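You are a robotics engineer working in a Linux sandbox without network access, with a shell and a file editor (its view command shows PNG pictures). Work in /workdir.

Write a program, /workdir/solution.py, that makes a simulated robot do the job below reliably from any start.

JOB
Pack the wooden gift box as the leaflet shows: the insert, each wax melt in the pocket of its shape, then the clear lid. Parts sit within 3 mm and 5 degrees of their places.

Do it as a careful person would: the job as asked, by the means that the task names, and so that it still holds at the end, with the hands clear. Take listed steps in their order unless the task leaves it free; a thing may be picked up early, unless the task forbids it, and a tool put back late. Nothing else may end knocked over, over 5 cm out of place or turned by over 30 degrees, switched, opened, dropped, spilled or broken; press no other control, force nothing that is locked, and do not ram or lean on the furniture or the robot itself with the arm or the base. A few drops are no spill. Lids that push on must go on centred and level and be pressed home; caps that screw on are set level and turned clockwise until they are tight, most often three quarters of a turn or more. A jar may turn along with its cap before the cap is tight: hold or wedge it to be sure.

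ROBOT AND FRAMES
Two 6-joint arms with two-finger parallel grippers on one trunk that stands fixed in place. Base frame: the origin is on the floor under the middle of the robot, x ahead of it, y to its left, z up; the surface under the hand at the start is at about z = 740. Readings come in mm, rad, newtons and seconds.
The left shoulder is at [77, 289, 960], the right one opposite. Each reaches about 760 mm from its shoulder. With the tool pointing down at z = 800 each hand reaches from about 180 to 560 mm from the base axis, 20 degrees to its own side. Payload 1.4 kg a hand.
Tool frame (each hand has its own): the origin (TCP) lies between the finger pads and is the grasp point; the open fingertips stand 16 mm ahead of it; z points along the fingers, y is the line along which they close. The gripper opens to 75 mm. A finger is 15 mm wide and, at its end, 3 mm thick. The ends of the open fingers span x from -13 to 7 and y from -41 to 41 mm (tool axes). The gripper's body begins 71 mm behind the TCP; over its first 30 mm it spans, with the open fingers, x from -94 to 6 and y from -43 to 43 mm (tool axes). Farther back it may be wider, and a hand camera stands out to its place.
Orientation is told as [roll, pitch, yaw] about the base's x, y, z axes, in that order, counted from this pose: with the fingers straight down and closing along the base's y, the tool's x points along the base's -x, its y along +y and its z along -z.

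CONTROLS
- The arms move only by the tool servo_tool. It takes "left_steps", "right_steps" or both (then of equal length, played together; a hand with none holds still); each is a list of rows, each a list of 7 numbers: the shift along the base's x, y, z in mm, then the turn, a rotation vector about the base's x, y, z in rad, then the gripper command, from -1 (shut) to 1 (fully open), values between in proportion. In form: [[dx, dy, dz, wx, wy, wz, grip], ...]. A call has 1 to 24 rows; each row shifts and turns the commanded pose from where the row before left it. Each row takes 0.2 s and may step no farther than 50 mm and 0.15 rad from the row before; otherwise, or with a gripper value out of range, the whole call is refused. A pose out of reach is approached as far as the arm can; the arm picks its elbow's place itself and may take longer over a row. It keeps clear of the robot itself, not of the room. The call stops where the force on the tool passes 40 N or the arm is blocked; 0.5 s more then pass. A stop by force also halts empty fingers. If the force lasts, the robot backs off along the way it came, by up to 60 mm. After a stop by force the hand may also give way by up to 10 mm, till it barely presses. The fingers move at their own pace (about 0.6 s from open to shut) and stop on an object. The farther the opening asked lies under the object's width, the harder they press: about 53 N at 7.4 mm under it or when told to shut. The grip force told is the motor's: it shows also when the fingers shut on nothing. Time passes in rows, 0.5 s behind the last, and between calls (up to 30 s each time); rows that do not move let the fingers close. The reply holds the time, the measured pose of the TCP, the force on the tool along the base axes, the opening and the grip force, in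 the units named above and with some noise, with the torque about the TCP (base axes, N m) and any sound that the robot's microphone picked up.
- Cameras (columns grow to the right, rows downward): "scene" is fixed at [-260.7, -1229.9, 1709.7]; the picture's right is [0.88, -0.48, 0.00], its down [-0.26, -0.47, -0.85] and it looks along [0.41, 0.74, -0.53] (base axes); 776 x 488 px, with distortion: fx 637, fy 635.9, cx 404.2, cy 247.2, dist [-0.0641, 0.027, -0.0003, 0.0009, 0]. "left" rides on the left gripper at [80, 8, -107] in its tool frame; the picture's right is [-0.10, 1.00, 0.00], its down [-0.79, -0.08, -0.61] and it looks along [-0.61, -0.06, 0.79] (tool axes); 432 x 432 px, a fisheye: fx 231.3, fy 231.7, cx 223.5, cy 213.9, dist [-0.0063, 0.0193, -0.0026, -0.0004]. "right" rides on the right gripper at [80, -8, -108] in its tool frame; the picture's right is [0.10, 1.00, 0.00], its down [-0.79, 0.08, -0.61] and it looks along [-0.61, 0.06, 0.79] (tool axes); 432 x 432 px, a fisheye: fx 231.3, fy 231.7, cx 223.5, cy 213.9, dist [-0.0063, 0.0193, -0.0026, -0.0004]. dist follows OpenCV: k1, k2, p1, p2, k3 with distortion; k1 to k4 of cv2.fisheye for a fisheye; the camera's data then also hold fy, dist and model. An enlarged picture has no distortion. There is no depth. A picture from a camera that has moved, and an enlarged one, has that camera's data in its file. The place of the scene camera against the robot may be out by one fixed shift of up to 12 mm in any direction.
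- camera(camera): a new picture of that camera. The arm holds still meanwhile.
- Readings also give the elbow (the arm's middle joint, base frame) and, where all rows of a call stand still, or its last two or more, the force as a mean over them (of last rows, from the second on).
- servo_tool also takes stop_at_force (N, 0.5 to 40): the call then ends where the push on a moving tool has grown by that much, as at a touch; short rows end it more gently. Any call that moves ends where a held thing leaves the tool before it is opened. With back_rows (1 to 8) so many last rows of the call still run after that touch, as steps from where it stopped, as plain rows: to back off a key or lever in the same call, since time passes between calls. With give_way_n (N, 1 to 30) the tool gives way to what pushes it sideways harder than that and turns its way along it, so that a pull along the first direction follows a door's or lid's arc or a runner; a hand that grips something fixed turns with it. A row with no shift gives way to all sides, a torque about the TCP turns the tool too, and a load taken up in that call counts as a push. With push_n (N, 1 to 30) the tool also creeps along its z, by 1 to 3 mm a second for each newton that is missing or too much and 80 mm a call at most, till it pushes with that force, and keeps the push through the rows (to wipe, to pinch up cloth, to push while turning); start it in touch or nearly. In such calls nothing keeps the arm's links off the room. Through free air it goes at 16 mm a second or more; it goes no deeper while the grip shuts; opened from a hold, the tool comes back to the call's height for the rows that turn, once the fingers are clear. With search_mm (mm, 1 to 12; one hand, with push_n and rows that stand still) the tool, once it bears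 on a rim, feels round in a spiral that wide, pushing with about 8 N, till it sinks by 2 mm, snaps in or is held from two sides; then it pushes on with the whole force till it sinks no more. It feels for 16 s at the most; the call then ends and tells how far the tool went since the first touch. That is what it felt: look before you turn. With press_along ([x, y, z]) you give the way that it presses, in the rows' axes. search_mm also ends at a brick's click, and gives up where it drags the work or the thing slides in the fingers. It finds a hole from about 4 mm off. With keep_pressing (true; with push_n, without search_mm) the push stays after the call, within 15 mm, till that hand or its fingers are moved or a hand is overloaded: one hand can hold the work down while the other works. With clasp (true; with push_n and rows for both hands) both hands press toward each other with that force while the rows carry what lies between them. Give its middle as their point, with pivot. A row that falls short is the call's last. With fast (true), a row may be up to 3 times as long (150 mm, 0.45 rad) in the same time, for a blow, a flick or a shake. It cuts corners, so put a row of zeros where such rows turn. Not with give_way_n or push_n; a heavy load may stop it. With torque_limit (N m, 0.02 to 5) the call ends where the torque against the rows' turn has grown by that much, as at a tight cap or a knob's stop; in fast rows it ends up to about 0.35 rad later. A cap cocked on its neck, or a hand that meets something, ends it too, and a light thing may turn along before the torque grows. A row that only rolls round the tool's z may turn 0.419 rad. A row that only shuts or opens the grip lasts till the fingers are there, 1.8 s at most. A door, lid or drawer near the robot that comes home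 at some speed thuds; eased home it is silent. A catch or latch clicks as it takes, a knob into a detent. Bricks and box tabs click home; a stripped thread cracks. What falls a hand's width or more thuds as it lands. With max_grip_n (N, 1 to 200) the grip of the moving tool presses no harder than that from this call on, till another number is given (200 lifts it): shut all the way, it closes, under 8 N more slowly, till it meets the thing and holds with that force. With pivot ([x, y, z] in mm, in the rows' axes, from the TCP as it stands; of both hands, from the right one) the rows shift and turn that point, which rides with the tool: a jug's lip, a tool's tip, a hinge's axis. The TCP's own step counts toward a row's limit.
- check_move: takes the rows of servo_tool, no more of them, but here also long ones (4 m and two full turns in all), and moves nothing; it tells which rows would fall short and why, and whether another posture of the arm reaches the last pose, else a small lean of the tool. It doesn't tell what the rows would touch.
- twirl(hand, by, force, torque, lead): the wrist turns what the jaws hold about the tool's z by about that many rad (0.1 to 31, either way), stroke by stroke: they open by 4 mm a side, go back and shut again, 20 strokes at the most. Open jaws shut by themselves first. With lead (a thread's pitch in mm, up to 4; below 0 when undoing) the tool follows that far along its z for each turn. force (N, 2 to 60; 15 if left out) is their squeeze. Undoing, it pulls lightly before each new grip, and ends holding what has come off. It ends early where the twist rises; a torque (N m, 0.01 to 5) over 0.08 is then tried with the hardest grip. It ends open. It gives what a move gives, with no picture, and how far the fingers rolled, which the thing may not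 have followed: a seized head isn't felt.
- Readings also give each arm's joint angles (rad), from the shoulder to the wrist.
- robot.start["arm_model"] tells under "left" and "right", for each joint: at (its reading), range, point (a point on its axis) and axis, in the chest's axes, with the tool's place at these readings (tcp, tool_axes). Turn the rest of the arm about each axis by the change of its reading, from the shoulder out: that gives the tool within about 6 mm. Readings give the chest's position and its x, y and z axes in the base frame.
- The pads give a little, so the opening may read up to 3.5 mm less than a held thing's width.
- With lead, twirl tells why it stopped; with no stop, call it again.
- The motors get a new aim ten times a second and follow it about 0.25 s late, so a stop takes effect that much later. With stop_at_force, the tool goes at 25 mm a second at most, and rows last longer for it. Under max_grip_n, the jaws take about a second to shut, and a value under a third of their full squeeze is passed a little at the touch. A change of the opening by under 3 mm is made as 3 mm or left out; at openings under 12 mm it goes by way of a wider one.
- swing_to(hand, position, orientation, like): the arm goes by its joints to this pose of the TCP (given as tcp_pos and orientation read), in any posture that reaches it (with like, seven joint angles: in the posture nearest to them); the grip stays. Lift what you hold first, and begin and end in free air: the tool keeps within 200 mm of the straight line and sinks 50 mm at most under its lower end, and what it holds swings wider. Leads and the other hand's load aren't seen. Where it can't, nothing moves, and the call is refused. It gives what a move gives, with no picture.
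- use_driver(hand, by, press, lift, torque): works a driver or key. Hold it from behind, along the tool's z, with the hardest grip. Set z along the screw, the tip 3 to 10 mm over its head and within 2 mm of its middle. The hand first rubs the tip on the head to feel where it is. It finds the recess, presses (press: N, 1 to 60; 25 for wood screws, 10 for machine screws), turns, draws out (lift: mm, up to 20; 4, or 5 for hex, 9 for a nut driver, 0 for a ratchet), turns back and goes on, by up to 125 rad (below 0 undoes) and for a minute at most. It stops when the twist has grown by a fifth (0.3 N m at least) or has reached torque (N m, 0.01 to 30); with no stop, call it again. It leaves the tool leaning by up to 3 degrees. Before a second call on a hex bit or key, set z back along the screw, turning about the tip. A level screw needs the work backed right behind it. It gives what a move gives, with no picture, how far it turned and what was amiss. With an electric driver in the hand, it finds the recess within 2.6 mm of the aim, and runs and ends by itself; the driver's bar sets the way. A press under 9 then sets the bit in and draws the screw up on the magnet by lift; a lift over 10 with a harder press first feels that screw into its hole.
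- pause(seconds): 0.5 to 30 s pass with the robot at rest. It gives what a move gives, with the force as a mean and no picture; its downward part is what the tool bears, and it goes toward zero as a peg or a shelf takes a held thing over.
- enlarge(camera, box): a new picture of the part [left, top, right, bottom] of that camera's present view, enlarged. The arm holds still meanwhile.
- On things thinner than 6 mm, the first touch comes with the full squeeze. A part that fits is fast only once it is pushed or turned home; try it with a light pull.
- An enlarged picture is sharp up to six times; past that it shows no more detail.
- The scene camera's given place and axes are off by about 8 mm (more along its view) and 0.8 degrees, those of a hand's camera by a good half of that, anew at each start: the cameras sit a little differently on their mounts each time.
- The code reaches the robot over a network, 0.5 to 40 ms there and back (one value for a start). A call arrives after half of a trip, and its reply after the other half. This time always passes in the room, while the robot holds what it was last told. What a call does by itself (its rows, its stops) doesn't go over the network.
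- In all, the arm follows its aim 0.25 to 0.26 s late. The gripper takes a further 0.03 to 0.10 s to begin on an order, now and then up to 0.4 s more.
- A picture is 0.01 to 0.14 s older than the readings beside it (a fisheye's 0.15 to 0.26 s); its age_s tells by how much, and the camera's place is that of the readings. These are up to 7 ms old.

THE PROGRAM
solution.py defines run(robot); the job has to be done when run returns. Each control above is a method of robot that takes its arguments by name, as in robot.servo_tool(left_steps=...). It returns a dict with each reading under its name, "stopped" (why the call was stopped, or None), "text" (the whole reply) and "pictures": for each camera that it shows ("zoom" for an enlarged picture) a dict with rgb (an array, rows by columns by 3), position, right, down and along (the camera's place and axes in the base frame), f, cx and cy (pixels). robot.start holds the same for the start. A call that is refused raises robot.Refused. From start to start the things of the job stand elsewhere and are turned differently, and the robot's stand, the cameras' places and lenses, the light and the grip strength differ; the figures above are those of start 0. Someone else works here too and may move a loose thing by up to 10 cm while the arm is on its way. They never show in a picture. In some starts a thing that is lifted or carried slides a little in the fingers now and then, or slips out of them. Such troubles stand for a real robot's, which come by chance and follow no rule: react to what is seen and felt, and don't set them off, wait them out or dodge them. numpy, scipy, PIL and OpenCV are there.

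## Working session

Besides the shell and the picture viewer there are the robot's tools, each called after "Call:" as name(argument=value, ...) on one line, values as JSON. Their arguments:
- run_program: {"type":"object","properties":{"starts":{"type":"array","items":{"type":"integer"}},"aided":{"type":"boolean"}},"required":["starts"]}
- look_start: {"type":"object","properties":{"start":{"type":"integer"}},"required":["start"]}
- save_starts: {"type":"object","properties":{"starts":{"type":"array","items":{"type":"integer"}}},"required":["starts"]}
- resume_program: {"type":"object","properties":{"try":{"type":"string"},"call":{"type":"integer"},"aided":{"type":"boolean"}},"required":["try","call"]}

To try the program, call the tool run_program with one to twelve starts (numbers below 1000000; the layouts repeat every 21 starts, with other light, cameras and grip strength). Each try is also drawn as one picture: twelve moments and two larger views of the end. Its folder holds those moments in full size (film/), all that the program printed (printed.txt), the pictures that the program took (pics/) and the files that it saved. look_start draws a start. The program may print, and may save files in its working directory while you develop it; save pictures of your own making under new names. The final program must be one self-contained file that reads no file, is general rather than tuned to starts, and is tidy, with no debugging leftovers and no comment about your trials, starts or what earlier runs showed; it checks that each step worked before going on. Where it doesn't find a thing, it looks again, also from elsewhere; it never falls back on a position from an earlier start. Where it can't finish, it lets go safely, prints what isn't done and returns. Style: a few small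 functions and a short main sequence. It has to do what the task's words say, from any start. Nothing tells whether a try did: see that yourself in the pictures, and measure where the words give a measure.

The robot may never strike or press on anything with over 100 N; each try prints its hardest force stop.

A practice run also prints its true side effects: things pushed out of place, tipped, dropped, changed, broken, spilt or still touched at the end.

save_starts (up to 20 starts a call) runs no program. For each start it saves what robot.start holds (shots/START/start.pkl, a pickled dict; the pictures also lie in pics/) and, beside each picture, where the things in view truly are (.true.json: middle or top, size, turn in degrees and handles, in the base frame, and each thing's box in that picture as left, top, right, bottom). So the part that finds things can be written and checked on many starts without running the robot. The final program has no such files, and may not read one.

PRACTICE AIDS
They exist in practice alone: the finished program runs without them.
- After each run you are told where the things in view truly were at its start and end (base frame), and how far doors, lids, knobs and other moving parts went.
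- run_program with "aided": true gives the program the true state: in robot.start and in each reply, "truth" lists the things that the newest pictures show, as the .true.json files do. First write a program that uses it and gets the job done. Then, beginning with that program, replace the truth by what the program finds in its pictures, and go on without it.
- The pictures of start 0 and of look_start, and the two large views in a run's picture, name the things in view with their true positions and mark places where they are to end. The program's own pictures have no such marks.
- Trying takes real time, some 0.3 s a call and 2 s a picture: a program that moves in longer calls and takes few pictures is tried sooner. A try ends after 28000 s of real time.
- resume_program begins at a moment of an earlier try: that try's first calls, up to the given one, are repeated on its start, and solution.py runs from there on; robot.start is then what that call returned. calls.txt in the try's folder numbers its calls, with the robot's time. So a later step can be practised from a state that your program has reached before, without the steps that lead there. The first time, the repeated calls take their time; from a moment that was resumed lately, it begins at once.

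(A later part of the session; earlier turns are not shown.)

```bash
cd /workdir && wc -l src/*.py && ls runs | tail -20
```

```text
   37 src/arm.py
  226 src/fit.py
  100 src/geom.py
  199 src/hand.py
   16 src/main.py
   89 src/parts.py
   75 src/plan.py
   40 src/spot.py
  313 src/steps.py
   85 src/things.py
 1180 total
011_start3
012_start3
013_start3
014_start3
014_start8
015_start3
016_start3
017_start3
018_start3
019_start3
020_start1
020_start3
021_start0
021_start1
021_start7
021_start9
022_start1
022_start5
022_start7
022_start9
```

```bash
cd /workdir && cat src/geom.py src/fit.py src/parts.py src/things.py
```

```text
from itertools import product

import cv2
import numpy as np
from scipy.spatial import ConvexHull
from scipy.spatial.transform import Rotation

# ---------------------------------------------------------------- geometry (mm; poses are 4 x 4)


def unit(v):
    return v / (np.linalg.norm(v, axis=-1, keepdims=True) + 1e-12)


def pose(at=(0, 0, 0), turn=(0, 0, 0)):
    T = np.eye(4)
    T[:3, :3], T[:3, 3] = Rotation.from_rotvec(turn).as_matrix(), at
    return T


def shift(x=0, y=0, z=0):
    return pose((x, y, z))


def spin(x=0, y=0, z=0):
    return pose(turn=np.radians([x, y, z]))


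def inv(T):
    return np.linalg.inv(T)


def apply(T, points):
    return np.asarray(points, float) @ T[:3, :3].T + T[:3, 3]


def rotvec(T):
    return Rotation.from_matrix(T[:3, :3]).as_rotvec()


def twist(T):
    return np.r_[rotvec(T), T[:3, 3]]


def angle(T):
    return np.degrees(np.linalg.norm(rotvec(T)))


def yaw_of(T):
    return np.degrees(np.arctan2(T[1, 0], T[0, 0]))


def tilt_of(T):
    return np.degrees(np.arccos(np.clip(T[2, 2], -1, 1)))


def levelled(T, z):
    return shift(*T[:2, 3], z) @ spin(z=yaw_of(T))


def along_sight(eye, T, z):
    """The pose moved along the line from the eye to this height."""
    return shift(*(T[:3, 3] - eye) * (z - T[2, 3]) / (T[2, 3] - eye[2])) @ T


def wrap(degrees, period=360):
    return (degrees + period / 2) % period - period / 2


def at_height(points, z):
    return np.c_[points, np.full(len(points), z)]


def rectangle(x, y):
    return np.array([[x, -y], [x, y], [-x, y], [-x, -y]], float)


def regular(n, *radii, start=90):
    a = np.radians(start + np.arange(n * len(radii)) * 360 / (n * len(radii)))
    return np.c_[np.cos(a), np.sin(a)] * np.tile(radii, n)[:, None]


def mirrored(half):
    """The outline whose right half is given from the bottom up."""
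    return np.array(list(half) + [(-x, y) for x, y in half[::-1] if x], float)


def outward(outline):
    return unit(np.roll(outline, -1, 0) - outline) @ [[0, -1], [1, 0]]


def encloses(outline, points):
    a, b = outline - points[:, None], np.roll(outline, -1, 0) - points[:, None]
    return np.abs(np.arctan2(a[..., 0] * b[..., 1] - a[..., 1] * b[..., 0], (a * b).sum(-1)).sum(1)) > 3


def grown(outline, by):
    n = outward(outline)
    m = np.roll(n, 1, 0)
    return outline + by * (n + m) / (1 + (n * m).sum(1))[:, None]


# ---------------------------------------------------------------- edge models and fitting them to a picture


class Model:
    """The edges of a part. A row holds both ends, both faces' normals, the rounding and a colour step."""

    def __init__(self):
        self.edges, self.walls, self.tops = np.zeros((0, 17)), np.zeros((0, 6)), []

    def add(self, a, b, first, second, rounding=0, step=(0, 0, 0), crease=0):
        """Step: the colour change on entering the first face. Crease: the weight where both faces show, below 0 if concave."""
        parts = [np.broadcast_to(v, (len(a), k)) for v, k in zip((a, b, first, second, rounding, step, crease), (3, 3, 3, 3, 1, 3, 1))]
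        self.edges = np.r_[self.edges, np.concatenate(parts, 1)]

    def ring(self, outline, z, first, second, **rest):
        """Level edges; the faces are given by their slope, 0 facing up, 90 outward and -90 inward."""
        n = at_height(outward(outline), 0)
        faces = [n * np.sin(s) + [0, 0, np.cos(s)] for s in np.radians([first, second])]
        a = at_height(outline, z)
        self.add(a, np.roll(a, -1, 0), *faces, **rest)

    def line(self, points, out, step, rounding=0, weight=1):
        """A border that always shows. Without a way out it is one side of a wire."""
        points = np.array(points, float)
        self.add(points[:-1], points[1:], out, 0, rounding, step, weight)

    def wall(self, outline, low, high):
        self.walls = np.r_[self.walls, np.c_[outline, np.roll(outline, -1, 0), np.tile([low, high], (len(outline), 1))]]

    def block(self, outline, low, high, rounding, step, crease=1, foot=True):
        core, n = grown(outline, -rounding), at_height(outward(outline), 0)
        self.ring(core, high - rounding, 0, 90, rounding=rounding, step=step, crease=crease)
        if foot:
            self.ring(core, low + rounding, 90, 180, rounding=rounding, step=step)
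        convex = np.cross(np.roll(n, 1, 0), n)[:, 2] > 0
        self.add(at_height(core, low + 2)[convex], at_height(core, high - 2)[convex], n[convex], np.roll(n, 1, 0)[convex], rounding, step)
        self.wall(core, low + rounding, high - rounding)
        self.tops.append((core, high - rounding))

    def joined(self, other, T, shown=True):
        """This model together with another that stands level at pose T. If that isn't shown, it only hides edges."""
        model, flat = Model(), lambda points: points @ T[:2, :2].T + T[:2, 3]
        edges = other.edges[:None if shown else 0].copy()
        for k in (0, 3, 6, 9):
            edges[:, k:k + 3] = edges[:, k:k + 3] @ T[:3, :3].T + T[:3, 3] * (k < 6)
        walls = np.c_[flat(other.walls[:, :2]), flat(other.walls[:, 2:4]), other.walls[:, 4:] + T[2, 3]]
        model.edges, model.walls = np.r_[self.edges, edges], np.r_[self.walls, walls]
        model.tops = self.tops + [(flat(outline), z + T[2, 3]) for outline, z in other.tops]
        return model

    def covers(self, points, eye, own=False):
        """Whether a top face lies between each point and the eye. The model's own points may lie in a pocket of that face."""
        hidden = np.zeros(len(points), bool)
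        for outline, z in self.tops:
            share = (z - points[:, 2:]) / (eye[2] - points[:, 2:])
            behind = (np.abs(share[:, 0] - 0.5) < 0.5) & encloses(outline, (points + share * (eye - points))[:, :2])
            hidden |= behind & ~(own & encloses(outline, points[:, :2]))
        return hidden

    def hides(self, points, eye):
        """Whether a wall stands between each point and the eye."""
        if not len(self.walls):
            return np.zeros(len(points), bool)
        ray = eye - points
        side, off = self.walls[:, 2:4] - self.walls[:, :2], self.walls[:, :2] - points[:, None, :2]
        det = ray[:, :1] * side[:, 1] - ray[:, 1:2] * side[:, 0] + 1e-9
        along = (off[..., 0] * side[:, 1] - off[..., 1] * side[:, 0]) / det
        across = (off[..., 0] * ray[:, 1:2] - off[..., 1] * ray[:, :1]) / det
        z = points[:, 2:] + along * ray[:, 2:]
        far = along * np.linalg.norm(ray, axis=1)[:, None] > 0.7
        return (far & (along < 1) & (across >= 0) & (across <= 1) & (z > self.walls[:, 4]) & (z < self.walls[:, 5])).any(1)

    def outline_at(self, index, share, eye):
        """Points of the edges as the eye sees them, the way out of the first face, and their weights."""
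        e = self.edges[index]
        point, run = e[:, :3] + share[:, None] * (e[:, 3:6] - e[:, :3]), unit(e[:, 3:6] - e[:, :3])
        sight, first, second = unit(eye - point), e[:, 6:9], e[:, 9:12]
        a, b = (first * sight).sum(1), (second * sight).sum(1)
        both = (a > 0) & (b > 0)
        out = unit(np.cross(run, sight))
        hint = np.where(both[:, None], (second - first) * np.where(e[:, 16:] < 0, -1, 1), first + second)
        out[(out * hint).sum(1) < 0] *= -1
        point = point + e[:, 12:13] * np.where(both[:, None], unit(first + second), out)
        weight = np.where(both, np.abs(e[:, 16]) * (np.minimum(a, b) > 0.1), (e[:, 16] >= 0) * (np.maximum(a, b) > 0))
        return point, out, np.where(second.any(1), weight, e[:, 16]), both


class View:
    """An undistorted picture with the pose of its camera."""

    def __init__(self, picture, camera):
        self.rgb = picture["rgb"].astype(np.float32)
        self.f, self.centre = picture["f"], np.array([picture["cx"], picture["cy"]])
        self.camera, self.size = camera, np.array(self.rgb.shape[1::-1])
        self.blocked = cv2.morphologyEx((self.rgb.max(2) < 10).astype(np.uint8), cv2.MORPH_OPEN, np.ones((11, 11), np.uint8))
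        self.blurred = {}

    def pixels(self, points):
        p = apply(inv(self.camera), points)
        return self.f * p[..., :2] / np.maximum(p[..., 2:], 1) + self.centre

    def rays(self, pixels):
        p = (np.atleast_2d(pixels) - self.centre) / self.f
        return unit(at_height(p, 1)) @ self.camera[:3, :3].T

    def colours(self, pixels, blur=0.7):
        if blur not in self.blurred:
            self.blurred[blur] = cv2.GaussianBlur(self.rgb, (0, 0), blur)
        pixels = pixels.astype(np.float32)
        return cv2.remap(self.blurred[blur], pixels[..., 0], pixels[..., 1], cv2.INTER_LINEAR, borderMode=cv2.BORDER_REPLICATE)

    def shows(self, pixels, margin=4):
        x, y = np.clip(np.round(pixels), 0, self.size - 1).astype(int).T
        return ((pixels > margin) & (pixels < self.size - margin)).all(1) & (self.blocked[y, x] == 0)


def samples(view, model, T, others=(), spacing=5):
    """Visible points along the model's edges: where they lie, their pixels and normals, and what to expect there."""
    e, eye = model.edges, apply(inv(T), view.camera[:3, 3])
    ends = np.clip([view.pixels(apply(T, e[:, k:k + 3])) for k in (0, 3)], -3000, 3000)
    count = np.round(np.linalg.norm(ends[1] - ends[0], axis=1) / spacing).astype(int).clip(1, 200)
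    index = np.repeat(np.arange(len(e)), count)
    share = (np.arange(len(index)) - np.repeat(np.cumsum(count) - count, count) + 0.5) / count[index]
    point, out, weight, both = model.outline_at(index, share, eye)
    world = apply(T, point)
    pixel = view.pixels(world)
    keep = (weight > 0) & view.shows(pixel) & (apply(inv(view.camera), world)[:, 2] > 20)
    keep[keep] = ~(model.hides(point[keep], eye) | model.covers(point[keep], eye, True))
    for other, U in others:
        ray = apply(inv(U), world[keep]), apply(inv(U), view.camera[:3, 3])
        keep[keep] = ~(other.hides(*ray) | other.covers(*ray))
    index, share, point, out, weight, both, pixel = (v[keep] for v in (index, share, point, out, weight, both, pixel))
    weight = weight * 25 / (9 + np.bincount(index, minlength=1)[index])  # the errors along one edge aren't independent
    normal = unit(view.pixels(apply(T, point + 0.1 * unit(e[index, 3:6] - e[index, :3]))) - pixel) @ [[0, -1], [1, 0]]
    normal *= np.sign(((view.pixels(apply(T, point + 0.1 * out)) - pixel) * normal).sum(1))[:, None]
    return dict(index=index, share=share, point=point, pixel=pixel, normal=normal, weight=weight, step=unit(e[index, 13:16]), both=both)


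def response(change, step):
    """The strength of a colour change across an edge; nothing where it goes against the expected step."""
    size, agree = np.linalg.norm(change, axis=-1), -(change * step).sum(-1)
    return np.where(np.abs(step).sum(-1) > 0, np.minimum(size, 2 * agree).clip(0), size)


def find_edges(view, s, reach):
    """For each sample, how far off the picture's edge lies (pixels) and how much that can be trusted."""
    blur, stride = (0.7, 0.5) if reach < 8 else (1.2, 1) if reach < 16 else (2.5, 2)
    t = np.arange(-np.ceil(reach) - 3 * stride, np.ceil(reach) + 3.1 * stride, stride)
    line = s["pixel"][:, None] + t[:, None] * s["normal"][:, None]
    along = (s["normal"] @ [[0, -1], [1, 0]])[:, None]
    profile = sum(view.colours(line + k * along, blur) for k in (-1.5, 0, 1.5)) / 3
    strength = response(np.gradient(profile, t, axis=1), s["step"][:, None])
    mid = strength[:, 1:-1]
    peak = (mid >= strength[:, :-2]) & (mid > strength[:, 2:])
    best = (peak * np.sqrt(mid) * np.exp(-(t[1:-1] / reach) ** 2)).argmax(1)
    row = np.arange(len(best))
    a, b, c = (strength[row, best + k] for k in range(3))
    offset = t[best + 1] + (t[1] - t[0]) * np.clip(0.5 * (a - c) / (a - 2 * b + c - 1e-6), -1, 1)
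    contrast = b * max(1, blur) / (profile.mean((1, 2)) + 30)
    return offset, peak[row, best] * np.clip(contrast / 0.03 - 0.3, 0, 1)


def fit(view, model, T, centre, doubt, others, first):
    """Refine the pose T, which is expected at centre with this covariance, seeking edges first pixels wide and then ever closer.

    Gives the share of edges found, the pose and its covariance."""
    prior = inv(doubt)
    for reach in [*np.geomspace(first, 2, int(np.log(first) * 2.6)), 2]:
        s = samples(view, model, T, others)
        if len(s["point"]) < 12:
            return 0, T, doubt
        offset, trust = find_edges(view, s, reach)
        aim = s["pixel"] + offset[:, None] * s["normal"]
        for _ in range(4):
            C = inv(view.camera) @ T
            p = apply(C, s["point"])
            miss = ((aim - view.pixels(apply(T, s["point"]))) * s["normal"]).sum(1)
            slope = np.c_[s["normal"], -(s["normal"] * p[:, :2]).sum(1) / p[:, 2]] * view.f / p[:, 2:] @ C[:3, :3]
            J = np.c_[np.cross(s["point"], slope), slope]
            w = s["weight"] * trust / (1 + (3 * miss / reach) ** 2) ** 2 / reach ** 2
            left = inv(J.T * w @ J + prior)
            move = left @ (J.T * w @ miss - prior @ twist(inv(centre) @ T))
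            T = T @ pose(move[3:], move[:3])
    return np.average((trust > 0.3) & (np.abs(miss) < 1.3), weights=s["weight"]), T, left


def spread(degrees, mm):
    return np.diag(np.r_[np.radians(degrees), mm] ** 2)


def slide(view, model, poses, off, others=()):
    """The poses, each slid in its own plane by up to off mm to where it matches best; the best of them first."""
    scale = view.f / np.linalg.norm(poses[0][:3, 3] - view.camera[:3, 3])
    blur = max(1.5, round(off * scale / 20))
    view.colours(np.zeros((1, 1, 2)), blur)
    image = view.blurred[blur]
    level = (image.mean(2, keepdims=True) + 30) / blur
    dy, dx = (g / level * (view.blocked == 0)[..., None] for g in np.gradient(image, axis=(0, 1)))
    span = np.linspace(-off, off, 2 * int(off * scale / blur / 1.2) + 1)
    moves = at_height(np.stack(np.meshgrid(span, span), -1).reshape(-1, 2), 0)
    ranked = []
    for T in poses:
        s = samples(view, model, T, others, 9)
        s = {k: v[::len(v) // 250 + 1] for k, v in s.items()}
        if len(s["point"]) < 12:
            continue
        pixels = view.pixels(apply(T, s["point"]) + (moves @ T[:3, :3].T)[:, None])
        x, y = np.clip(np.round(pixels), 0, view.size - 1).astype(int).transpose(2, 0, 1)
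        change = dx[y, x] * s["normal"][:, :1] + dy[y, x] * s["normal"][:, 1:]
        score = np.minimum(response(change, s["step"]), 0.12) @ s["weight"] / s["weight"].sum()
        ranked.append((score.max(), T @ shift(*moves[score.argmax()])))
    return [T for _, T in sorted(ranked, key=lambda entry: -entry[0])]


def locate(view, model, poses, off, others, prior):
    """The best fit at the first pose or near any of them; prior gives the centre and covariance for a fit that begins at a pose."""
    def best(starts, first):
        return max((fit(view, model, T, *prior(T), others, first) for T in starts), key=lambda result: result[0])

    first = max(8, 2.5 * view.f / np.linalg.norm(poses[0][:3, 3] - view.camera[:3, 3]))
    result = best([poses[0], *slide(view, model, poses, off, others)[:3 if off > 6 else 1]], first)
    if 0.4 < result[0] < 0.85:
        result = max(result, best([result[1] @ shift(*step) for step in regular(5, 1.4)], first / 2), key=lambda result: result[0])
    return result


# ---------------------------------------------------------------- the parts (each has its origin in the middle of its foot)

TABLE = 740
BRIGHT, DARK, WOOD, GOLD, RED = (1, 1, 1), (-1, -1, -1), (1, 0, -1), (1, 0.7, -1.7), (2, -1.3, -0.7)
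FLOOR, RIM = 6, 18  # heights of the box
PLATE, POCKET, RIB = 12, 4, 28  # heights of the insert
MELT = 22
LID, BOW = 38.1, 54  # heights of the lid
POCKETS = {  # in the leaflet's order: place in the insert, outline, colour of the melt
    "star": ((62, 32), regular(5, 22.26, 12.87), (225, 195, 30)),
    "hexagon": ((0, 32), regular(6, 20.62, start=0), (215, 130, 45)),
    "heart": ((-62, 32), mirrored([(0, -19.25), (12.88, -6.5), (19.01, 3.85), (17.34, 12.69), (7.94, 18.02), (3.62, 16.57), (0, 12.85)]), (225, 130, 170)),
    "triangle": ((62, -32), mirrored([(16.7, -13.7), (20.29, -7.32), (3.8, 21.26)]), (150, 100, 215)),
    "square": ((0, -32), rectangle(17.52, 17.52), (100, 170, 100)),
    "drop": ((-62, -32), mirrored([(4.57, -18.81), (12.15, -13.65), (15.49, -5.13), (13.47, 3.69), (0, 23.69)]), (100, 160, 225)),
}
TURNS = {"star": 5, "hexagon": 6, "triangle": 3, "square": 4}  # ways round in which a melt fits


def melt_outline(name):
    if name == "square":
        return mirrored([(14, -16.5), (16.5, -14), (16.5, 14), (14, 16.5)])
    return grown(POCKETS[name][1], -1)


def melt_model(name):
    model, colour = Model(), np.array(POCKETS[name][2], float)
    model.block(melt_outline(name), 0, MELT, 0.9, colour - colour.mean(), 0.4)
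    return model


def insert_model(boxed=False):
    model = Model()
    model.block(rectangle(95, 61.9), 0, PLATE, 0.5, BRIGHT, 0.5, foot=False)
    if not boxed:
        model.ring(rectangle(95, 62), 1, 90, 180, step=BRIGHT)
    model.block(rectangle(40, 2), PLATE - 1, RIB, 1, (0, 0, 0), 0, foot=False)
    for place, outline, _ in POCKETS.values():
        low, high = outline + place, grown(outline, 0.88) + place
        model.ring(high, PLATE, 0, -54, step=BRIGHT, crease=0.4)
        model.ring(low, PLATE - 1.25, -54, -90, step=BRIGHT, crease=1)
        model.ring(low, POCKET + 0.15, -90, 0, step=BRIGHT, crease=-0.6)
        model.wall(low, POCKET, PLATE - 1)
        model.wall(high, PLATE - 1, PLATE)
    return model


def box_model():
    model, base = Model(), rectangle(106, 73)
    model.block(base, 0, FLOOR - 0.3, 0.3, WOOD, 0)
    model.tops.clear()
    model.ring(grown(base, -3.9), RIM - 2, 45, 90, step=WOOD, crease=1)
    model.ring(grown(base, -5.9), RIM, 0, 45)
    model.ring(grown(base, -9.9), RIM - 1.5, -45, -90, step=WOOD, crease=1)
    model.ring(grown(base, -9.9), FLOOR, -90, 0, crease=-0.3)
    rim, n = grown(base, -3.9), at_height(outward(base), 0)
    model.add(at_height(rim, FLOOR + 1), at_height(rim, RIM - 2), n, np.roll(n, 1, 0), step=WOOD)
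    for inset, high in ((3.9, RIM - 2), (5.9, RIM), (8.4, RIM), (9.9, RIM - 1.5)):
        model.wall(grown(base, -inset), 0, high)
    return model


def lid_model():
    model, band = Model(), at_height(rectangle(104.8, 71.7)[[0, 1, 2, 3, 0]], 2.8)
    model.line(band, 0, GOLD, 0.95)
    model.line(band[::-1], 0, GOLD, 0.95)
    loop = np.array([(11.1, -9.3), (29.6, -14.8), (37, -13.9), (37, 13.9), (29.6, 14.8), (11.1, 9.3)])
    for x in (1, -1):
        model.block(loop * x, 39.7, 50.5, 1.5, RED, 0.3)
        model.wall(np.array([(105 * x, -7), (105 * x, 7)]), 0, LID - 1)
        model.line([(106.1 * x, -5, LID), (106.1 * x, 5, LID)], (x, 0, 0), RED)
        for y in (1, -1):
            model.line([(42 * x, 5.95 * y, LID), (106.1 * x, 5.95 * y, LID), (106.1 * x, 5.95 * y, 2)], (0, y, 0), RED)
    model.tops.append((rectangle(106, 6.5), LID - 0.5))
    return model


FINGER = np.array([(-22.9, 0, -6), (-4.85, 0, 16), (6.3, 0, 16), (7, 2.65, 16), (5.9, 6.5, -4), (6.7, 10.8, -20)])  # tool frame


def fingers_model(gap):
    model = Model()
    for side in (1, -1):
        points = (FINGER + [0, gap / 2, 0]) * [1, side, 1]
        for k, out in enumerate([(0, -side, 0), (0, -side, 0), (1, 0, 1), (0, side, 0), (0, side, 0)]):
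            model.line(points[k:k + 2], out, DARK)
    return model


class Thing:
    """A part of the job. Its pose is kept relative to its holder: a hand, another thing or the table (None)."""

    def __init__(self, name, model, solids, turns, pinches=(), base=None, place=None, depth=0, squeeze=25):
        self.name, self.model, self.solids = name, model, solids
        self.turns = [spin(z=k * 360 / turns) for k in range(turns)]
        self.base, self.place, self.depth, self.squeeze = base, place, depth, squeeze
        self.grips = [(finger_pose(tip, heading + flip, lean), width)
                      for tip, heading, width in pinches for flip in (0, 180) for lean in range(0, 51, 3)]
        self.outline, self.height = solids[0]
        self.large = np.abs(self.outline).max() > 50
        self.holder, self.local, self.lost = None, shift(450, 0, TABLE), True
        self.rounds = self.failures = 0

    @property
    def pose(self):
        return self.holder.pose @ self.local if self.holder else self.local

    @pose.setter
    def pose(self, T):
        self.local = inv(self.holder.pose) @ T if self.holder else T

    def pass_to(self, holder):
        T, self.holder = self.pose, holder
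        self.pose = T

    def corners(self):
        return apply(self.pose, np.r_[at_height(self.outline, 0), at_height(self.outline, self.height)])

    def rim(self):
        """Points round the foot, in the thing's own frame."""
        ends = at_height(self.outline, 0)
        return np.concatenate(np.linspace(ends, np.roll(ends, -1, 0), 10 if self.large else 2, endpoint=False))

    def distances(self, points):
        """For each solid, how far the points lie outside it."""
        p = apply(inv(self.pose), points)
        return [np.maximum((p[..., :2] @ outward(outline).T - (outline * outward(outline)).sum(1)).max(-1), p[..., 2] - top)
                for outline, top in self.solids]

    def goal(self):
        """The nearest of the poses in which the thing is packed."""
        return min((self.base.pose @ self.place @ turn for turn in self.turns), key=lambda T: angle(inv(T) @ self.pose))

    def misfit(self):
        """How far the worst corner is off sideways, and the lowest and highest corner's height over its place."""
        corners = at_height(self.outline, 0)
        off = apply(inv(self.goal()) @ self.pose, corners) - corners
        return np.linalg.norm(off[:, :2], axis=1).max(), off[:, 2].min(), off[:, 2].max()

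    def sits(self):
        aside, _, high = self.misfit()
        return aside < 3.2 and high < 2.8


def finger_pose(tip, heading, lean):
    """The tool's pose for pads centred over the tip point and reaching down to it."""
    rise = 7 * np.cos(np.radians(lean)) + 7.5 * np.sin(np.radians(lean))
    return shift(*tip) @ shift(z=rise) @ spin(z=heading) @ spin(y=-lean) @ DOWN @ shift(1, 0, -9)


def stable_pinches(hull, z):
    """Ways to pinch a convex outline between one of its flats and what lies across from it."""
    for a, b, n in zip(hull, np.roll(hull, -1, 0), outward(hull)):
        depth, along = (a - hull) @ n, unit(b - a)
        across = hull[depth > depth.max() - 0.4].mean(0)
        if (b - a) @ along > 7 and a @ along + 1 < across @ along < b @ along - 1:
            yield (*(across + n * depth.max() / 2), z), np.degrees(np.arctan2(along[1], along[0])), depth.max()


def make_things():
    box = Thing("box", box_model(), [(rectangle(106, 73), RIM)], 2)
    by_rib, by_pockets = ((0, 0, PLATE + 3), 0, 4), ((-33, -36, POCKET + 0.8), 90, 31)
    insert = Thing("insert", insert_model(), [(rectangle(95, 62), PLATE), (rectangle(40, 2), RIB)], 1,
                   [by_rib, by_pockets], box, shift(z=FLOOR), RIM - FLOOR, 50)
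    melts = []
    for name, (place, _, _) in POCKETS.items():
        hull = melt_outline(name)[ConvexHull(melt_outline(name)).vertices]
        melts.append(Thing(name, melt_model(name), [(hull, MELT)], TURNS.get(name, 1), stable_pinches(hull, 10.5),
                           insert, shift(*place, POCKET), PLATE - POCKET))
    lid = Thing("lid", lid_model(), [(rectangle(106, 73), LID), (rectangle(38, 15), BOW)], 2,
                [((0, 0, LID + 3), 0, 18)], box, shift(z=FLOOR), RIM - FLOOR, 40)
    return box, insert, melts, lid
```

```bash
cd /workdir && cat src/spot.py src/arm.py src/hand.py src/plan.py
```

```text
# ---------------------------------------------------------------- spotting things by colour and size

SHADES = {  # hue, its tolerance, least and most saturation, least brightness against the table's
    "box": (27, 14, 0.33, 1, 0), "insert": (0, 180, 0, 0.33, 1.45), "lid": (350, 14, 0.36, 1, 0),
    "star": (49, 12, 0.4, 1, 0), "hexagon": (28, 9, 0.45, 1, 0), "heart": (338, 18, 0.2, 0.65, 0),
    "triangle": (268, 28, 0.22, 1, 0), "square": (122, 38, 0.18, 1, 0), "drop": (210, 14, 0.32, 1, 0),
}
CELL = 4
GRID = np.stack(np.meshgrid(np.arange(140, 780, CELL), np.arange(-620, 620, CELL)), -1)


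def stencil(thing, yaw):
    """Weights for the top view: above 0 where the thing shows its colour, below 0 round it."""
    outlines = [rectangle(106, 6), rectangle(38, 12)] if thing.name == "lid" else [thing.outline]
    half = int(np.linalg.norm(outlines[0], axis=1).max() / CELL) + 5
    inside = np.zeros((2 * half + 1,) * 2, np.uint8)
    for outline in outlines:
        corners = apply(spin(z=yaw), at_height(grown(outline, -2), 0))[:, :2] / CELL + half
        cv2.fillPoly(inside, [np.round(corners * 16).astype(np.int32)], 1, shift=4)
    near, far = (cv2.dilate(inside, cv2.getStructuringElement(cv2.MORPH_ELLIPSE, (k, k))) for k in (5, 11))
    return (inside / inside.sum() - (far - near) / (far - near).sum()).astype(np.float32)


def likely_poses(view, thing):
    """The few poses on the table at which the picture's colours suit the thing best."""
    pixels = view.pixels(np.dstack([GRID, np.full(GRID.shape[:2], TABLE + thing.height * (0.6 if thing.height == MELT else 1))]))
    seen = view.shows(pixels.reshape(-1, 2)).reshape(GRID.shape[:2]) & (np.linalg.norm(GRID - view.camera[:2, 3], axis=-1) < 420)
    hue, saturation, value = cv2.cvtColor(view.colours(pixels) / 255, cv2.COLOR_RGB2HSV).transpose(2, 0, 1)
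    shade, tolerance, pale, strong, bright = SHADES[thing.name]
    suits = seen & (np.abs(wrap(hue - shade)) <= tolerance) & (saturation >= pale) & (saturation <= strong)
    suits &= value > max(0.1, bright * np.percentile(value[seen], 35))
    yaws = range(0, 180, 5) if thing.large else [0]
    scores = np.array([cv2.filter2D(suits.astype(np.float32), -1, stencil(thing, yaw)) for yaw in yaws])
    for _ in range(3):
        k, row, column = np.unravel_index(scores.argmax(), scores.shape)
        if scores[k, row, column] > 0.4:
            yield shift(*GRID[row, column], TABLE) @ spin(z=yaws[k])
        scores[:, np.linalg.norm(GRID - GRID[row, column], axis=-1) < (80 if thing.large else 30)] = 0


# ---------------------------------------------------------------- the arms

SIDE = {"left": 1, "right": -1}
UPPER, FORE, WRIST, HAND, CRANK = 264, np.hypot(245, 60), 74, 166.3, 44
DOWN = spin(y=180)


def tool_pose(side, q):
    """Joints: base, shoulder, elbow, wrist pitch, wrist yaw, roll."""
    q = np.degrees(q)
    return (shift(60, 300 * SIDE[side], 960) @ spin(z=q[0]) @ shift(20) @ spin(y=q[1]) @ shift(z=UPPER) @ spin(y=q[2] - 90)
            @ shift(245, 0, 60) @ spin(y=q[3]) @ shift(WRIST) @ spin(z=q[4]) @ spin(x=q[5]) @ shift(HAND, 0, -CRANK) @ spin(y=90))


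def joints(side, T):
    """The joints for tool poses (any number of them), and how far the arm is stretched."""
    x, z = T[..., :3, 0], T[..., :3, 2]
    w = T[..., :3, 3] - HAND * z - CRANK * x - [60, 300 * SIDE[side], 960]
    base = np.arctan2(w[..., 1], w[..., 0])
    c, s = np.cos(base), np.sin(base)
    pitch = np.arctan2(-z[..., 2], z[..., 0] * c + z[..., 1] * s)
    yaw = np.arcsin(np.clip(z[..., 1] * c - z[..., 0] * s, -1, 1))
    under = -np.stack([np.sin(pitch) * c, np.sin(pitch) * s, np.cos(pitch)], -1)
    roll = np.arctan2((x * np.cross(z, under)).sum(-1), (x * under).sum(-1))
    out, up = np.hypot(w[..., 0], w[..., 1]) - 20 - WRIST * np.cos(pitch), w[..., 2] + WRIST * np.sin(pitch)
    stretch = np.hypot(out, up)
    shoulder = np.arctan2(out, up) - np.arccos(np.clip((UPPER ** 2 + stretch ** 2 - FORE ** 2) / (2 * UPPER * stretch), -1, 1))
    elbow = np.arccos(np.clip((stretch ** 2 - UPPER ** 2 - FORE ** 2) / (2 * UPPER * FORE), -1, 1)) + np.arctan2(60, 245)
    return np.stack([base, shoulder, elbow, pitch - shoulder - elbow + np.pi / 2, yaw, roll], -1), stretch


def jacobian(side, q, local):
    """How each joint turns and shifts a pose that rides on the tool, in that pose's own axes."""
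    T = tool_pose(side, q) @ local
    return np.array([twist(inv(T) @ tool_pose(side, q + d) @ local) for d in np.eye(6) * 1e-4]).T / 1e-4


LIMITS = np.array([[-2, -0.6, 0.3, -1.45, -1.45, -1.97], [2, 1.95, 2.9, 1.45, 1.45, 1.97]])
REACH = 505
FRICTION = np.array([4.5, 20, 10, 18, 14, 12]) / 1000  # how far each joint trails its command (rad)
SAG = np.array([0, 0, -9, 2, 0, 2]) / 1000
BACKLASH = np.array([3.5, 2, 3, 3.5, 4, 4]) / 1000
SLIP = np.array([1.5, 3, 3.5, 3, 2, 2]) / 1000  # scatter of where each joint stops
DOUBT = np.diag([10, 15, 20, 40, 30, 45]) ** 2 / 1e6  # of the joints' offsets
LEVEL = [0, 1, 5]  # tilts and height in a twist
FINE = np.array([1, 1.2, 1.8, 2.5, 3, 5]) / 1000  # joint errors that aren't worth a move


def camera_pose(picture):
    T = shift(*picture["position"])
    T[:3, :3] = Rotation.from_matrix(np.c_[picture["right"], picture["down"], picture["along"]]).as_matrix()
    return T


def hand_points(gap):
    """Points on the fingers (first left, then right), the gripper's body and its camera, in the tool frame."""
    finger = np.array([(6.5, 0, 16), (-5, 0, 16), (6.5, 3, 16), (-5, 3, 16), (6.5, 5, 6), (-13, 4, 6), (6.5, 7, -4), (-22, 0, -4),
                       (6.5, 11, -20), (-35, 6, -20), (6.5, 0, -71), (6.5, 32, -71), (-40, 32, -71), (-80, 0, -71)]) + [0, gap / 2, 0]
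    body = [(x, y, -71) for x in (6, -94) for y in (-60, 60)]
    camera = [(x, y, z) for x in (68, 92) for y in (-20, 20) for z in (-95, -119)]
    return finger, finger * [1, -1, 1], np.array(body, float), np.array(camera, float)


class Stopped(Exception):
    """A step went wrong and has to be begun again."""


class Hand:
    """An arm and its camera. The pose is that of the motors, corrected for joint offsets and backlash."""

    def __init__(self, robot, side):
        self.robot, self.side, self.lens = robot, side, robot.start["pictures"][side]
        self.aim, self.gap, self.grip = self.reading(robot.start), robot.start[side + "_finger_gap"], 1
        self.mount = inv(self.aim) @ camera_pose(self.lens)
        self.motors, self.play, self.offsets = joints(side, self.aim)[0], np.zeros(6), np.zeros(6)
        self.sag, self.friction, self.doubt = SAG, FRICTION, DOUBT

    def reading(self, reply):
        T = shift(*reply[self.side + "_tcp_pos"])
        T[:3, :3] = Rotation.from_euler("xyz", reply[self.side + "_orientation"]).as_matrix()
        return T @ DOWN

    def note(self, reply):
        q, sign = reply[self.side + "_joint angles"], SIDE[self.side]
        motors = np.array([-sign * q[0], q[1], q[3], q[4], sign * (q[5] - np.pi / 2), -sign * q[6]])
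        self.play, self.motors = np.clip(self.play + motors - self.motors, -BACKLASH, BACKLASH), motors
        self.gap = reply[self.side + "_finger_gap"]

    @property
    def links(self):
        return self.motors - self.play + self.offsets

    @property
    def pose(self):
        return tool_pose(self.side, self.links)

    def send(self, poses, **options):
        """Command the poses, one a row."""
        rows = []
        for A, B in zip([self.aim, *poses], poses):
            step = np.r_[B[:3, 3] - A[:3, 3], rotvec(B @ inv(A))]
            count = int(max(np.linalg.norm(step[:3]) / 49, np.linalg.norm(step[3:]) / 0.148)) + 1
            rows += [[*(step / count).tolist(), self.grip]] * count
        self.aim = poses[-1]
        for k in range(0, len(rows), 24):
            reply = self.robot.servo_tool(**{self.side + "_steps": rows[k:k + 24]}, **options)
            self.note(reply)
            if reply["stopped"]:
                self.aim = self.reading(reply)
                raise Stopped(reply["stopped"])

    def follow(self, path, learn=False):
        """Go through the joint angles, with each joint's command leading by its friction and backlash."""
        change = path[-1] - self.links
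        turn = np.sign(change) * (np.abs(change) > FINE)
        motors = np.where(turn, path - self.offsets + turn * BACKLASH, self.motors)
        lead = self.sag + turn * self.friction
        self.send([tool_pose(self.side, q + lead) for q in [*motors, motors[-1], motors[-1]]])
        if learn:
            short = np.abs(turn) * (motors[-1] - self.motors)
            self.sag = np.clip(self.sag + 0.3 * short, SAG - FRICTION, SAG + FRICTION)
            self.friction = np.clip(self.friction + 0.25 * turn * short, 0.7 * FRICTION, 1.4 * FRICTION)

    def move(self, goal, step=20, straight=True, learn=False):
        self.follow(way(self.side, self.pose, goal, step, straight), learn)

    def correction(self, goal, part):
        """The change of the fewest joints that brings the held part to the goal, and how much nearer than by the shoulder alone."""
        radius = np.abs(part.outline).max()
        weights = np.array([10 + radius / 3, 10 + radius / 3, radius, 1, 1, 3])
        J, need = jacobian(self.side, self.links, part.local) * weights[:, None], twist(inv(part.pose) @ goal) * weights
        across = J - np.outer(unit(J[:, 1]), unit(J[:, 1]) @ J)
        choices = np.array([moving for moving in product((0, 1), repeat=6) if moving[1]])
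        changes = np.linalg.pinv(J * choices[:, None]) @ need
        left = ((need - changes @ J.T) ** 2).sum(1)
        best = 1 + (left + choices @ ((across * SLIP) ** 2).sum(0) + (changes ** 2).sum(1) * 150)[1:].argmin()
        return changes[best], np.sqrt(max(0, left[0] - left[best]))

    def swoop(self, change, down, learn=False):
        """Change the joints, and the shoulder so much more that the tool ends this far down."""
        lever = np.linalg.norm(self.pose[:2, 3] - [60, 300 * SIDE[self.side]]) - 20
        change = change + np.eye(6)[1] * down / lever
        self.follow(self.links + np.linspace(0, 1, int(np.abs(change).max() / 0.008) + 3)[:, None] * change, learn)

    def settle(self, goal, within=0.7, tries=5):
        for _ in range(tries):
            self.move(goal, 6, learn=True)
            off = inv(goal) @ self.pose
            if np.linalg.norm(off[:3, 3]) < within and angle(off) < 0.7:
                break

    def rise(self, by, step=6):
        self.move(shift(z=by) @ self.pose, step)

    def is_empty(self):
        self.send([self.aim] * 4)
        return self.gap < 2

    def open(self, gap):
        self.grip = float(np.clip(gap / 37.5 - 1, -1, 1))
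        self.send([self.aim] * 2)

    def shut(self, force):
        self.grip = -1
        self.send([self.aim] * 6, max_grip_n=force)

    def view(self, picture):
        """The picture as taken from the camera's present pose, with the gripper marked as blocking it."""
        view = View(picture, self.pose @ self.mount)
        for points in hand_points(self.gap - 1.5)[:3]:
            cv2.fillConvexPoly(view.blocked, cv2.convexHull(view.pixels(apply(self.pose, points)).round().astype(np.int32)), 1)
        view.blocked = cv2.dilate(view.blocked, np.ones((5, 5), np.uint8))
        return view

    def wide(self):
        """The fisheye's picture, undistorted."""
        picture, f = self.robot.camera(camera=self.side)["pictures"][self.side], 230
        lens = np.array([[picture["f"], 0, picture["cx"]], [0, picture["fy"], picture["cy"]], [0, 0, 1]])
        flat = np.array([[f, 0, 1.5 * f], [0, f, 1.3 * f], [0, 0, 1]])
        maps = cv2.fisheye.initUndistortRectifyMap(lens, np.array(picture["dist"], float), np.eye(3), flat, (3 * f, int(1.7 * f)), cv2.CV_32FC1)
        return self.view(dict(rgb=cv2.remap(picture["rgb"], *maps, cv2.INTER_CUBIC), f=f, cx=1.5 * f, cy=1.3 * f))

    def zoom(self, middle, size):
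        """An enlarged picture of a square window, given in focal lengths."""
        ends = np.array([(-size / 2, 0), (size / 2, 0)]) + middle
        pixels = self.lens["f"] * np.arctan(np.linalg.norm(ends, axis=1))[:, None] * unit(ends) + [self.lens["cx"], self.lens["cy"]]
        (left, right), row = pixels[:, 0].clip(0, 431), pixels[:, 1].mean().clip(10, 420)
        reply = self.robot.enlarge(camera=self.side, box=[int(v) for v in (left, row - 10, right, row + 10)])
        return self.view(reply["pictures"]["zoom"])

    def look(self, points, margin=0.06):
        """A picture that covers the points as far as the lens allows."""
        p = apply(inv(self.pose @ self.mount), points)
        p = np.clip(p[:, :2] / np.maximum(p[:, 2:], 20), [-1.4, -1.2], [1.4, 0.4])
        size = np.ptp(p, axis=0).max() + 2 * margin
        return self.wide() if size > 1.55 else self.zoom((p.min(0) + p.max(0)) / 2, max(size, 0.3))

    def find_fingers(self):
        """Measure where the camera sits from the fingertips in its picture."""
        view, model = self.zoom((0, -0.1), 0.95), fingers_model(self.gap)
        view.blocked[:] = 0
        T = slide(view, model, [self.pose @ shift(z=z) for z in range(-12, 13, 2)], 9)[0]
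        T = shift(*T[:3, 3] - self.pose[:3, 3]) @ self.pose
        found, T, _ = fit(view, model, T, T, spread([0.02] * 3, [4] * 3), (), 8)
        if found > 0.5:
            self.mount = inv(T) @ view.camera
        return found > 0.5

    def sway(self, T):
        """How the joints' offsets show in the tilt and height of a thing that lies level, and the covariance of these."""
        J = jacobian(self.side, self.links, inv(self.pose) @ T)[LEVEL]
        return J, J @ (self.doubt + np.eye(6) * 0.003 ** 2) @ J.T + np.diag([0.006, 0.006, 1]) ** 2

    def calibrate(self, seen, left, height):
        """Correct the offsets by a thing that lies level at this height, seen with this covariance; gives its corrected pose."""
        relative, level = inv(self.pose) @ seen, levelled(seen, height)
        J, before = self.sway(level)
        doubt = self.doubt + np.eye(6) * 0.003 ** 2
        gain = doubt @ J.T @ inv(before)
        self.offsets = self.offsets - gain @ twist(inv(level) @ seen)[LEVEL]
        self.doubt = doubt - gain @ (before - left[np.ix_(LEVEL, LEVEL)]) @ gain.T
        return self.pose @ relative


def way(side, A, B, step, straight):
    """Joint angles from pose A to pose B that start and end gently: along a straight line, or joint by joint."""
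    a, b = joints(side, np.array([A, B]))[0]
    turn = np.linalg.norm(rotvec(B @ inv(A))) if straight else np.abs(b - a) @ [1, 0, 0, 0, 1, 1] + abs((b - a)[1:4].sum())
    count = int(max(np.linalg.norm((B - A)[:3, 3]) / step, turn / 0.08, np.abs(b - a).max() / 0.12)) + 1
    shares = (1 - np.cos(np.linspace(0, np.pi, count + 1))) / 2
    if not straight:
        return a + shares[:, None] * (b - a)
    poses = [pose(A[:3, 3] + s * (B - A)[:3, 3], s * rotvec(B @ inv(A))) @ pose(turn=rotvec(A)) for s in shares]
    return joints(side, np.array(poses))[0]


# ---------------------------------------------------------------- choosing grips


def placed(poses, points):
    return points @ np.swapaxes(poses[..., :3, :3], -1, -2) + poses[..., None, :3, 3]


def clearances(points, things):
    """The least distance of each set of points (last but one axis) from each solid of the things."""
    return np.array([d.min(-1) for thing in things for d in thing.distances(points)] + [np.full(points.shape[:-2], 999)])


def opening(width):
    return width + 14


def strain(side, poses):
    """How awkward the tool poses are for the arm; endless where they are out of its reach."""
    q, stretch = joints(side, poses)
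    within = (stretch < REACH) & (q > LIMITS[0]).all(-1) & (q < LIMITS[1]).all(-1)
    lean = np.degrees(np.arccos(-poses[..., 2, 2].clip(-1, 1)))
    camera_x = placed(poses, np.array([[80, 0, -107]]))[..., 0, 0]
    cost = ((stretch - 480).clip(0) / 25) ** 2 + (lean / 45) ** 4 + (q[..., 5] / 2.5) ** 2 + ((150 - camera_x).clip(0) / 20) ** 2
    return np.where(within, cost, np.inf)


def grip_costs(grips, poses, others=()):
    """The cost of holding a part, by its pose, the arm and the grip; it rises where the others are in the hand's way."""
    tools = np.array(poses)[:, None] @ np.array([grip for grip, _ in grips])
    cost = np.stack([strain(side, tools) for side in SIDE], 1)
    if others:
        points = placed(tools, np.array([np.concatenate(hand_points(opening(width))) for _, width in grips]))
        cost += (((5 - clearances(points, others)).clip(0) / 3) ** 3).sum(0).clip(0, 1000)[:, None]
    return cost


def end_costs(part, grips, others, nearer=0):
    """The same for the part in its place, by the way round that it goes in. Held by its rib, the insert would hide the box."""
    poses = [shift(-nearer) @ part.base.pose @ part.place @ turn for turn in part.turns]
    cost = grip_costs(grips, poses, [thing for thing in others if thing.name != "box" and not nearer])
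    return np.where([width > 8 for _, width in grips], cost, np.inf)


def free_poses(part, others, ground):
    """Poses in front of the box or beside it in which the part and the fingers have room, and how crowded they are."""
    box_x, box_y, width = ground
    xs, ys = (range(-140, 1, 20), range(-260, 261, 20)) if part.large else (range(-215, -110, 20), range(-240, 241, 30))
    poses = np.array([shift(box_x + x, box_y + y, TABLE) @ spin(z=yaw) for x in xs for y in ys for yaw in range(0, 360, 15)])
    poses = poses[np.abs(placed(poses, part.rim())[..., 1] - box_y).max(1) < width + 20]
    room = clearances(placed(poses, np.r_[part.rim(), part.rim() / 2]), others).min(0)
    need = 15 if part.large else 25
    return poses[room > need / 2], ((need - room[room > need / 2]).clip(0) / 5) ** 2


def plan(part, others, ground):
    """The arm, grip and target pose for the part, and whether that is its place or a spot to take it again from."""
    if isinstance(part.holder, Hand):
        grips = [(inv(part.local), part.holder.gap)]
        start = np.array([[0 if side == part.holder.side else np.inf] for side in SIDE])
    else:
        grips, start = part.grips, grip_costs(part.grips, [part.pose], others)[0]
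    best_end = end_costs(part, part.grips, others).min(0)
    targets = [part.base.pose @ part.place @ turn for turn in part.turns]
    cost = start + end_costs(part, grips, others) + (1000 if isinstance(part.holder, Hand) and part.failures > 1 else 0)
    if cost.min() > best_end.min() + 3:
        spots, crowding = free_poses(part, others, ground)
        onward = (grip_costs(part.grips, spots) + best_end).min((1, 2)) + crowding + 1.5
        onward += np.linalg.norm(spots[:, :3, 3] - part.pose[:3, 3], axis=1) / 400
        targets, cost = [*targets, *spots], np.r_[cost, start + grip_costs(grips, spots) + onward[:, None, None]]
    if cost.min() == np.inf:
        raise Stopped(f"the {part.name} or its place is out of reach")
    target, arm, grip = np.unravel_index(cost.argmin(), cost.shape)
    return list(SIDE)[arm], grips[grip], targets[target], target < len(part.turns)
```

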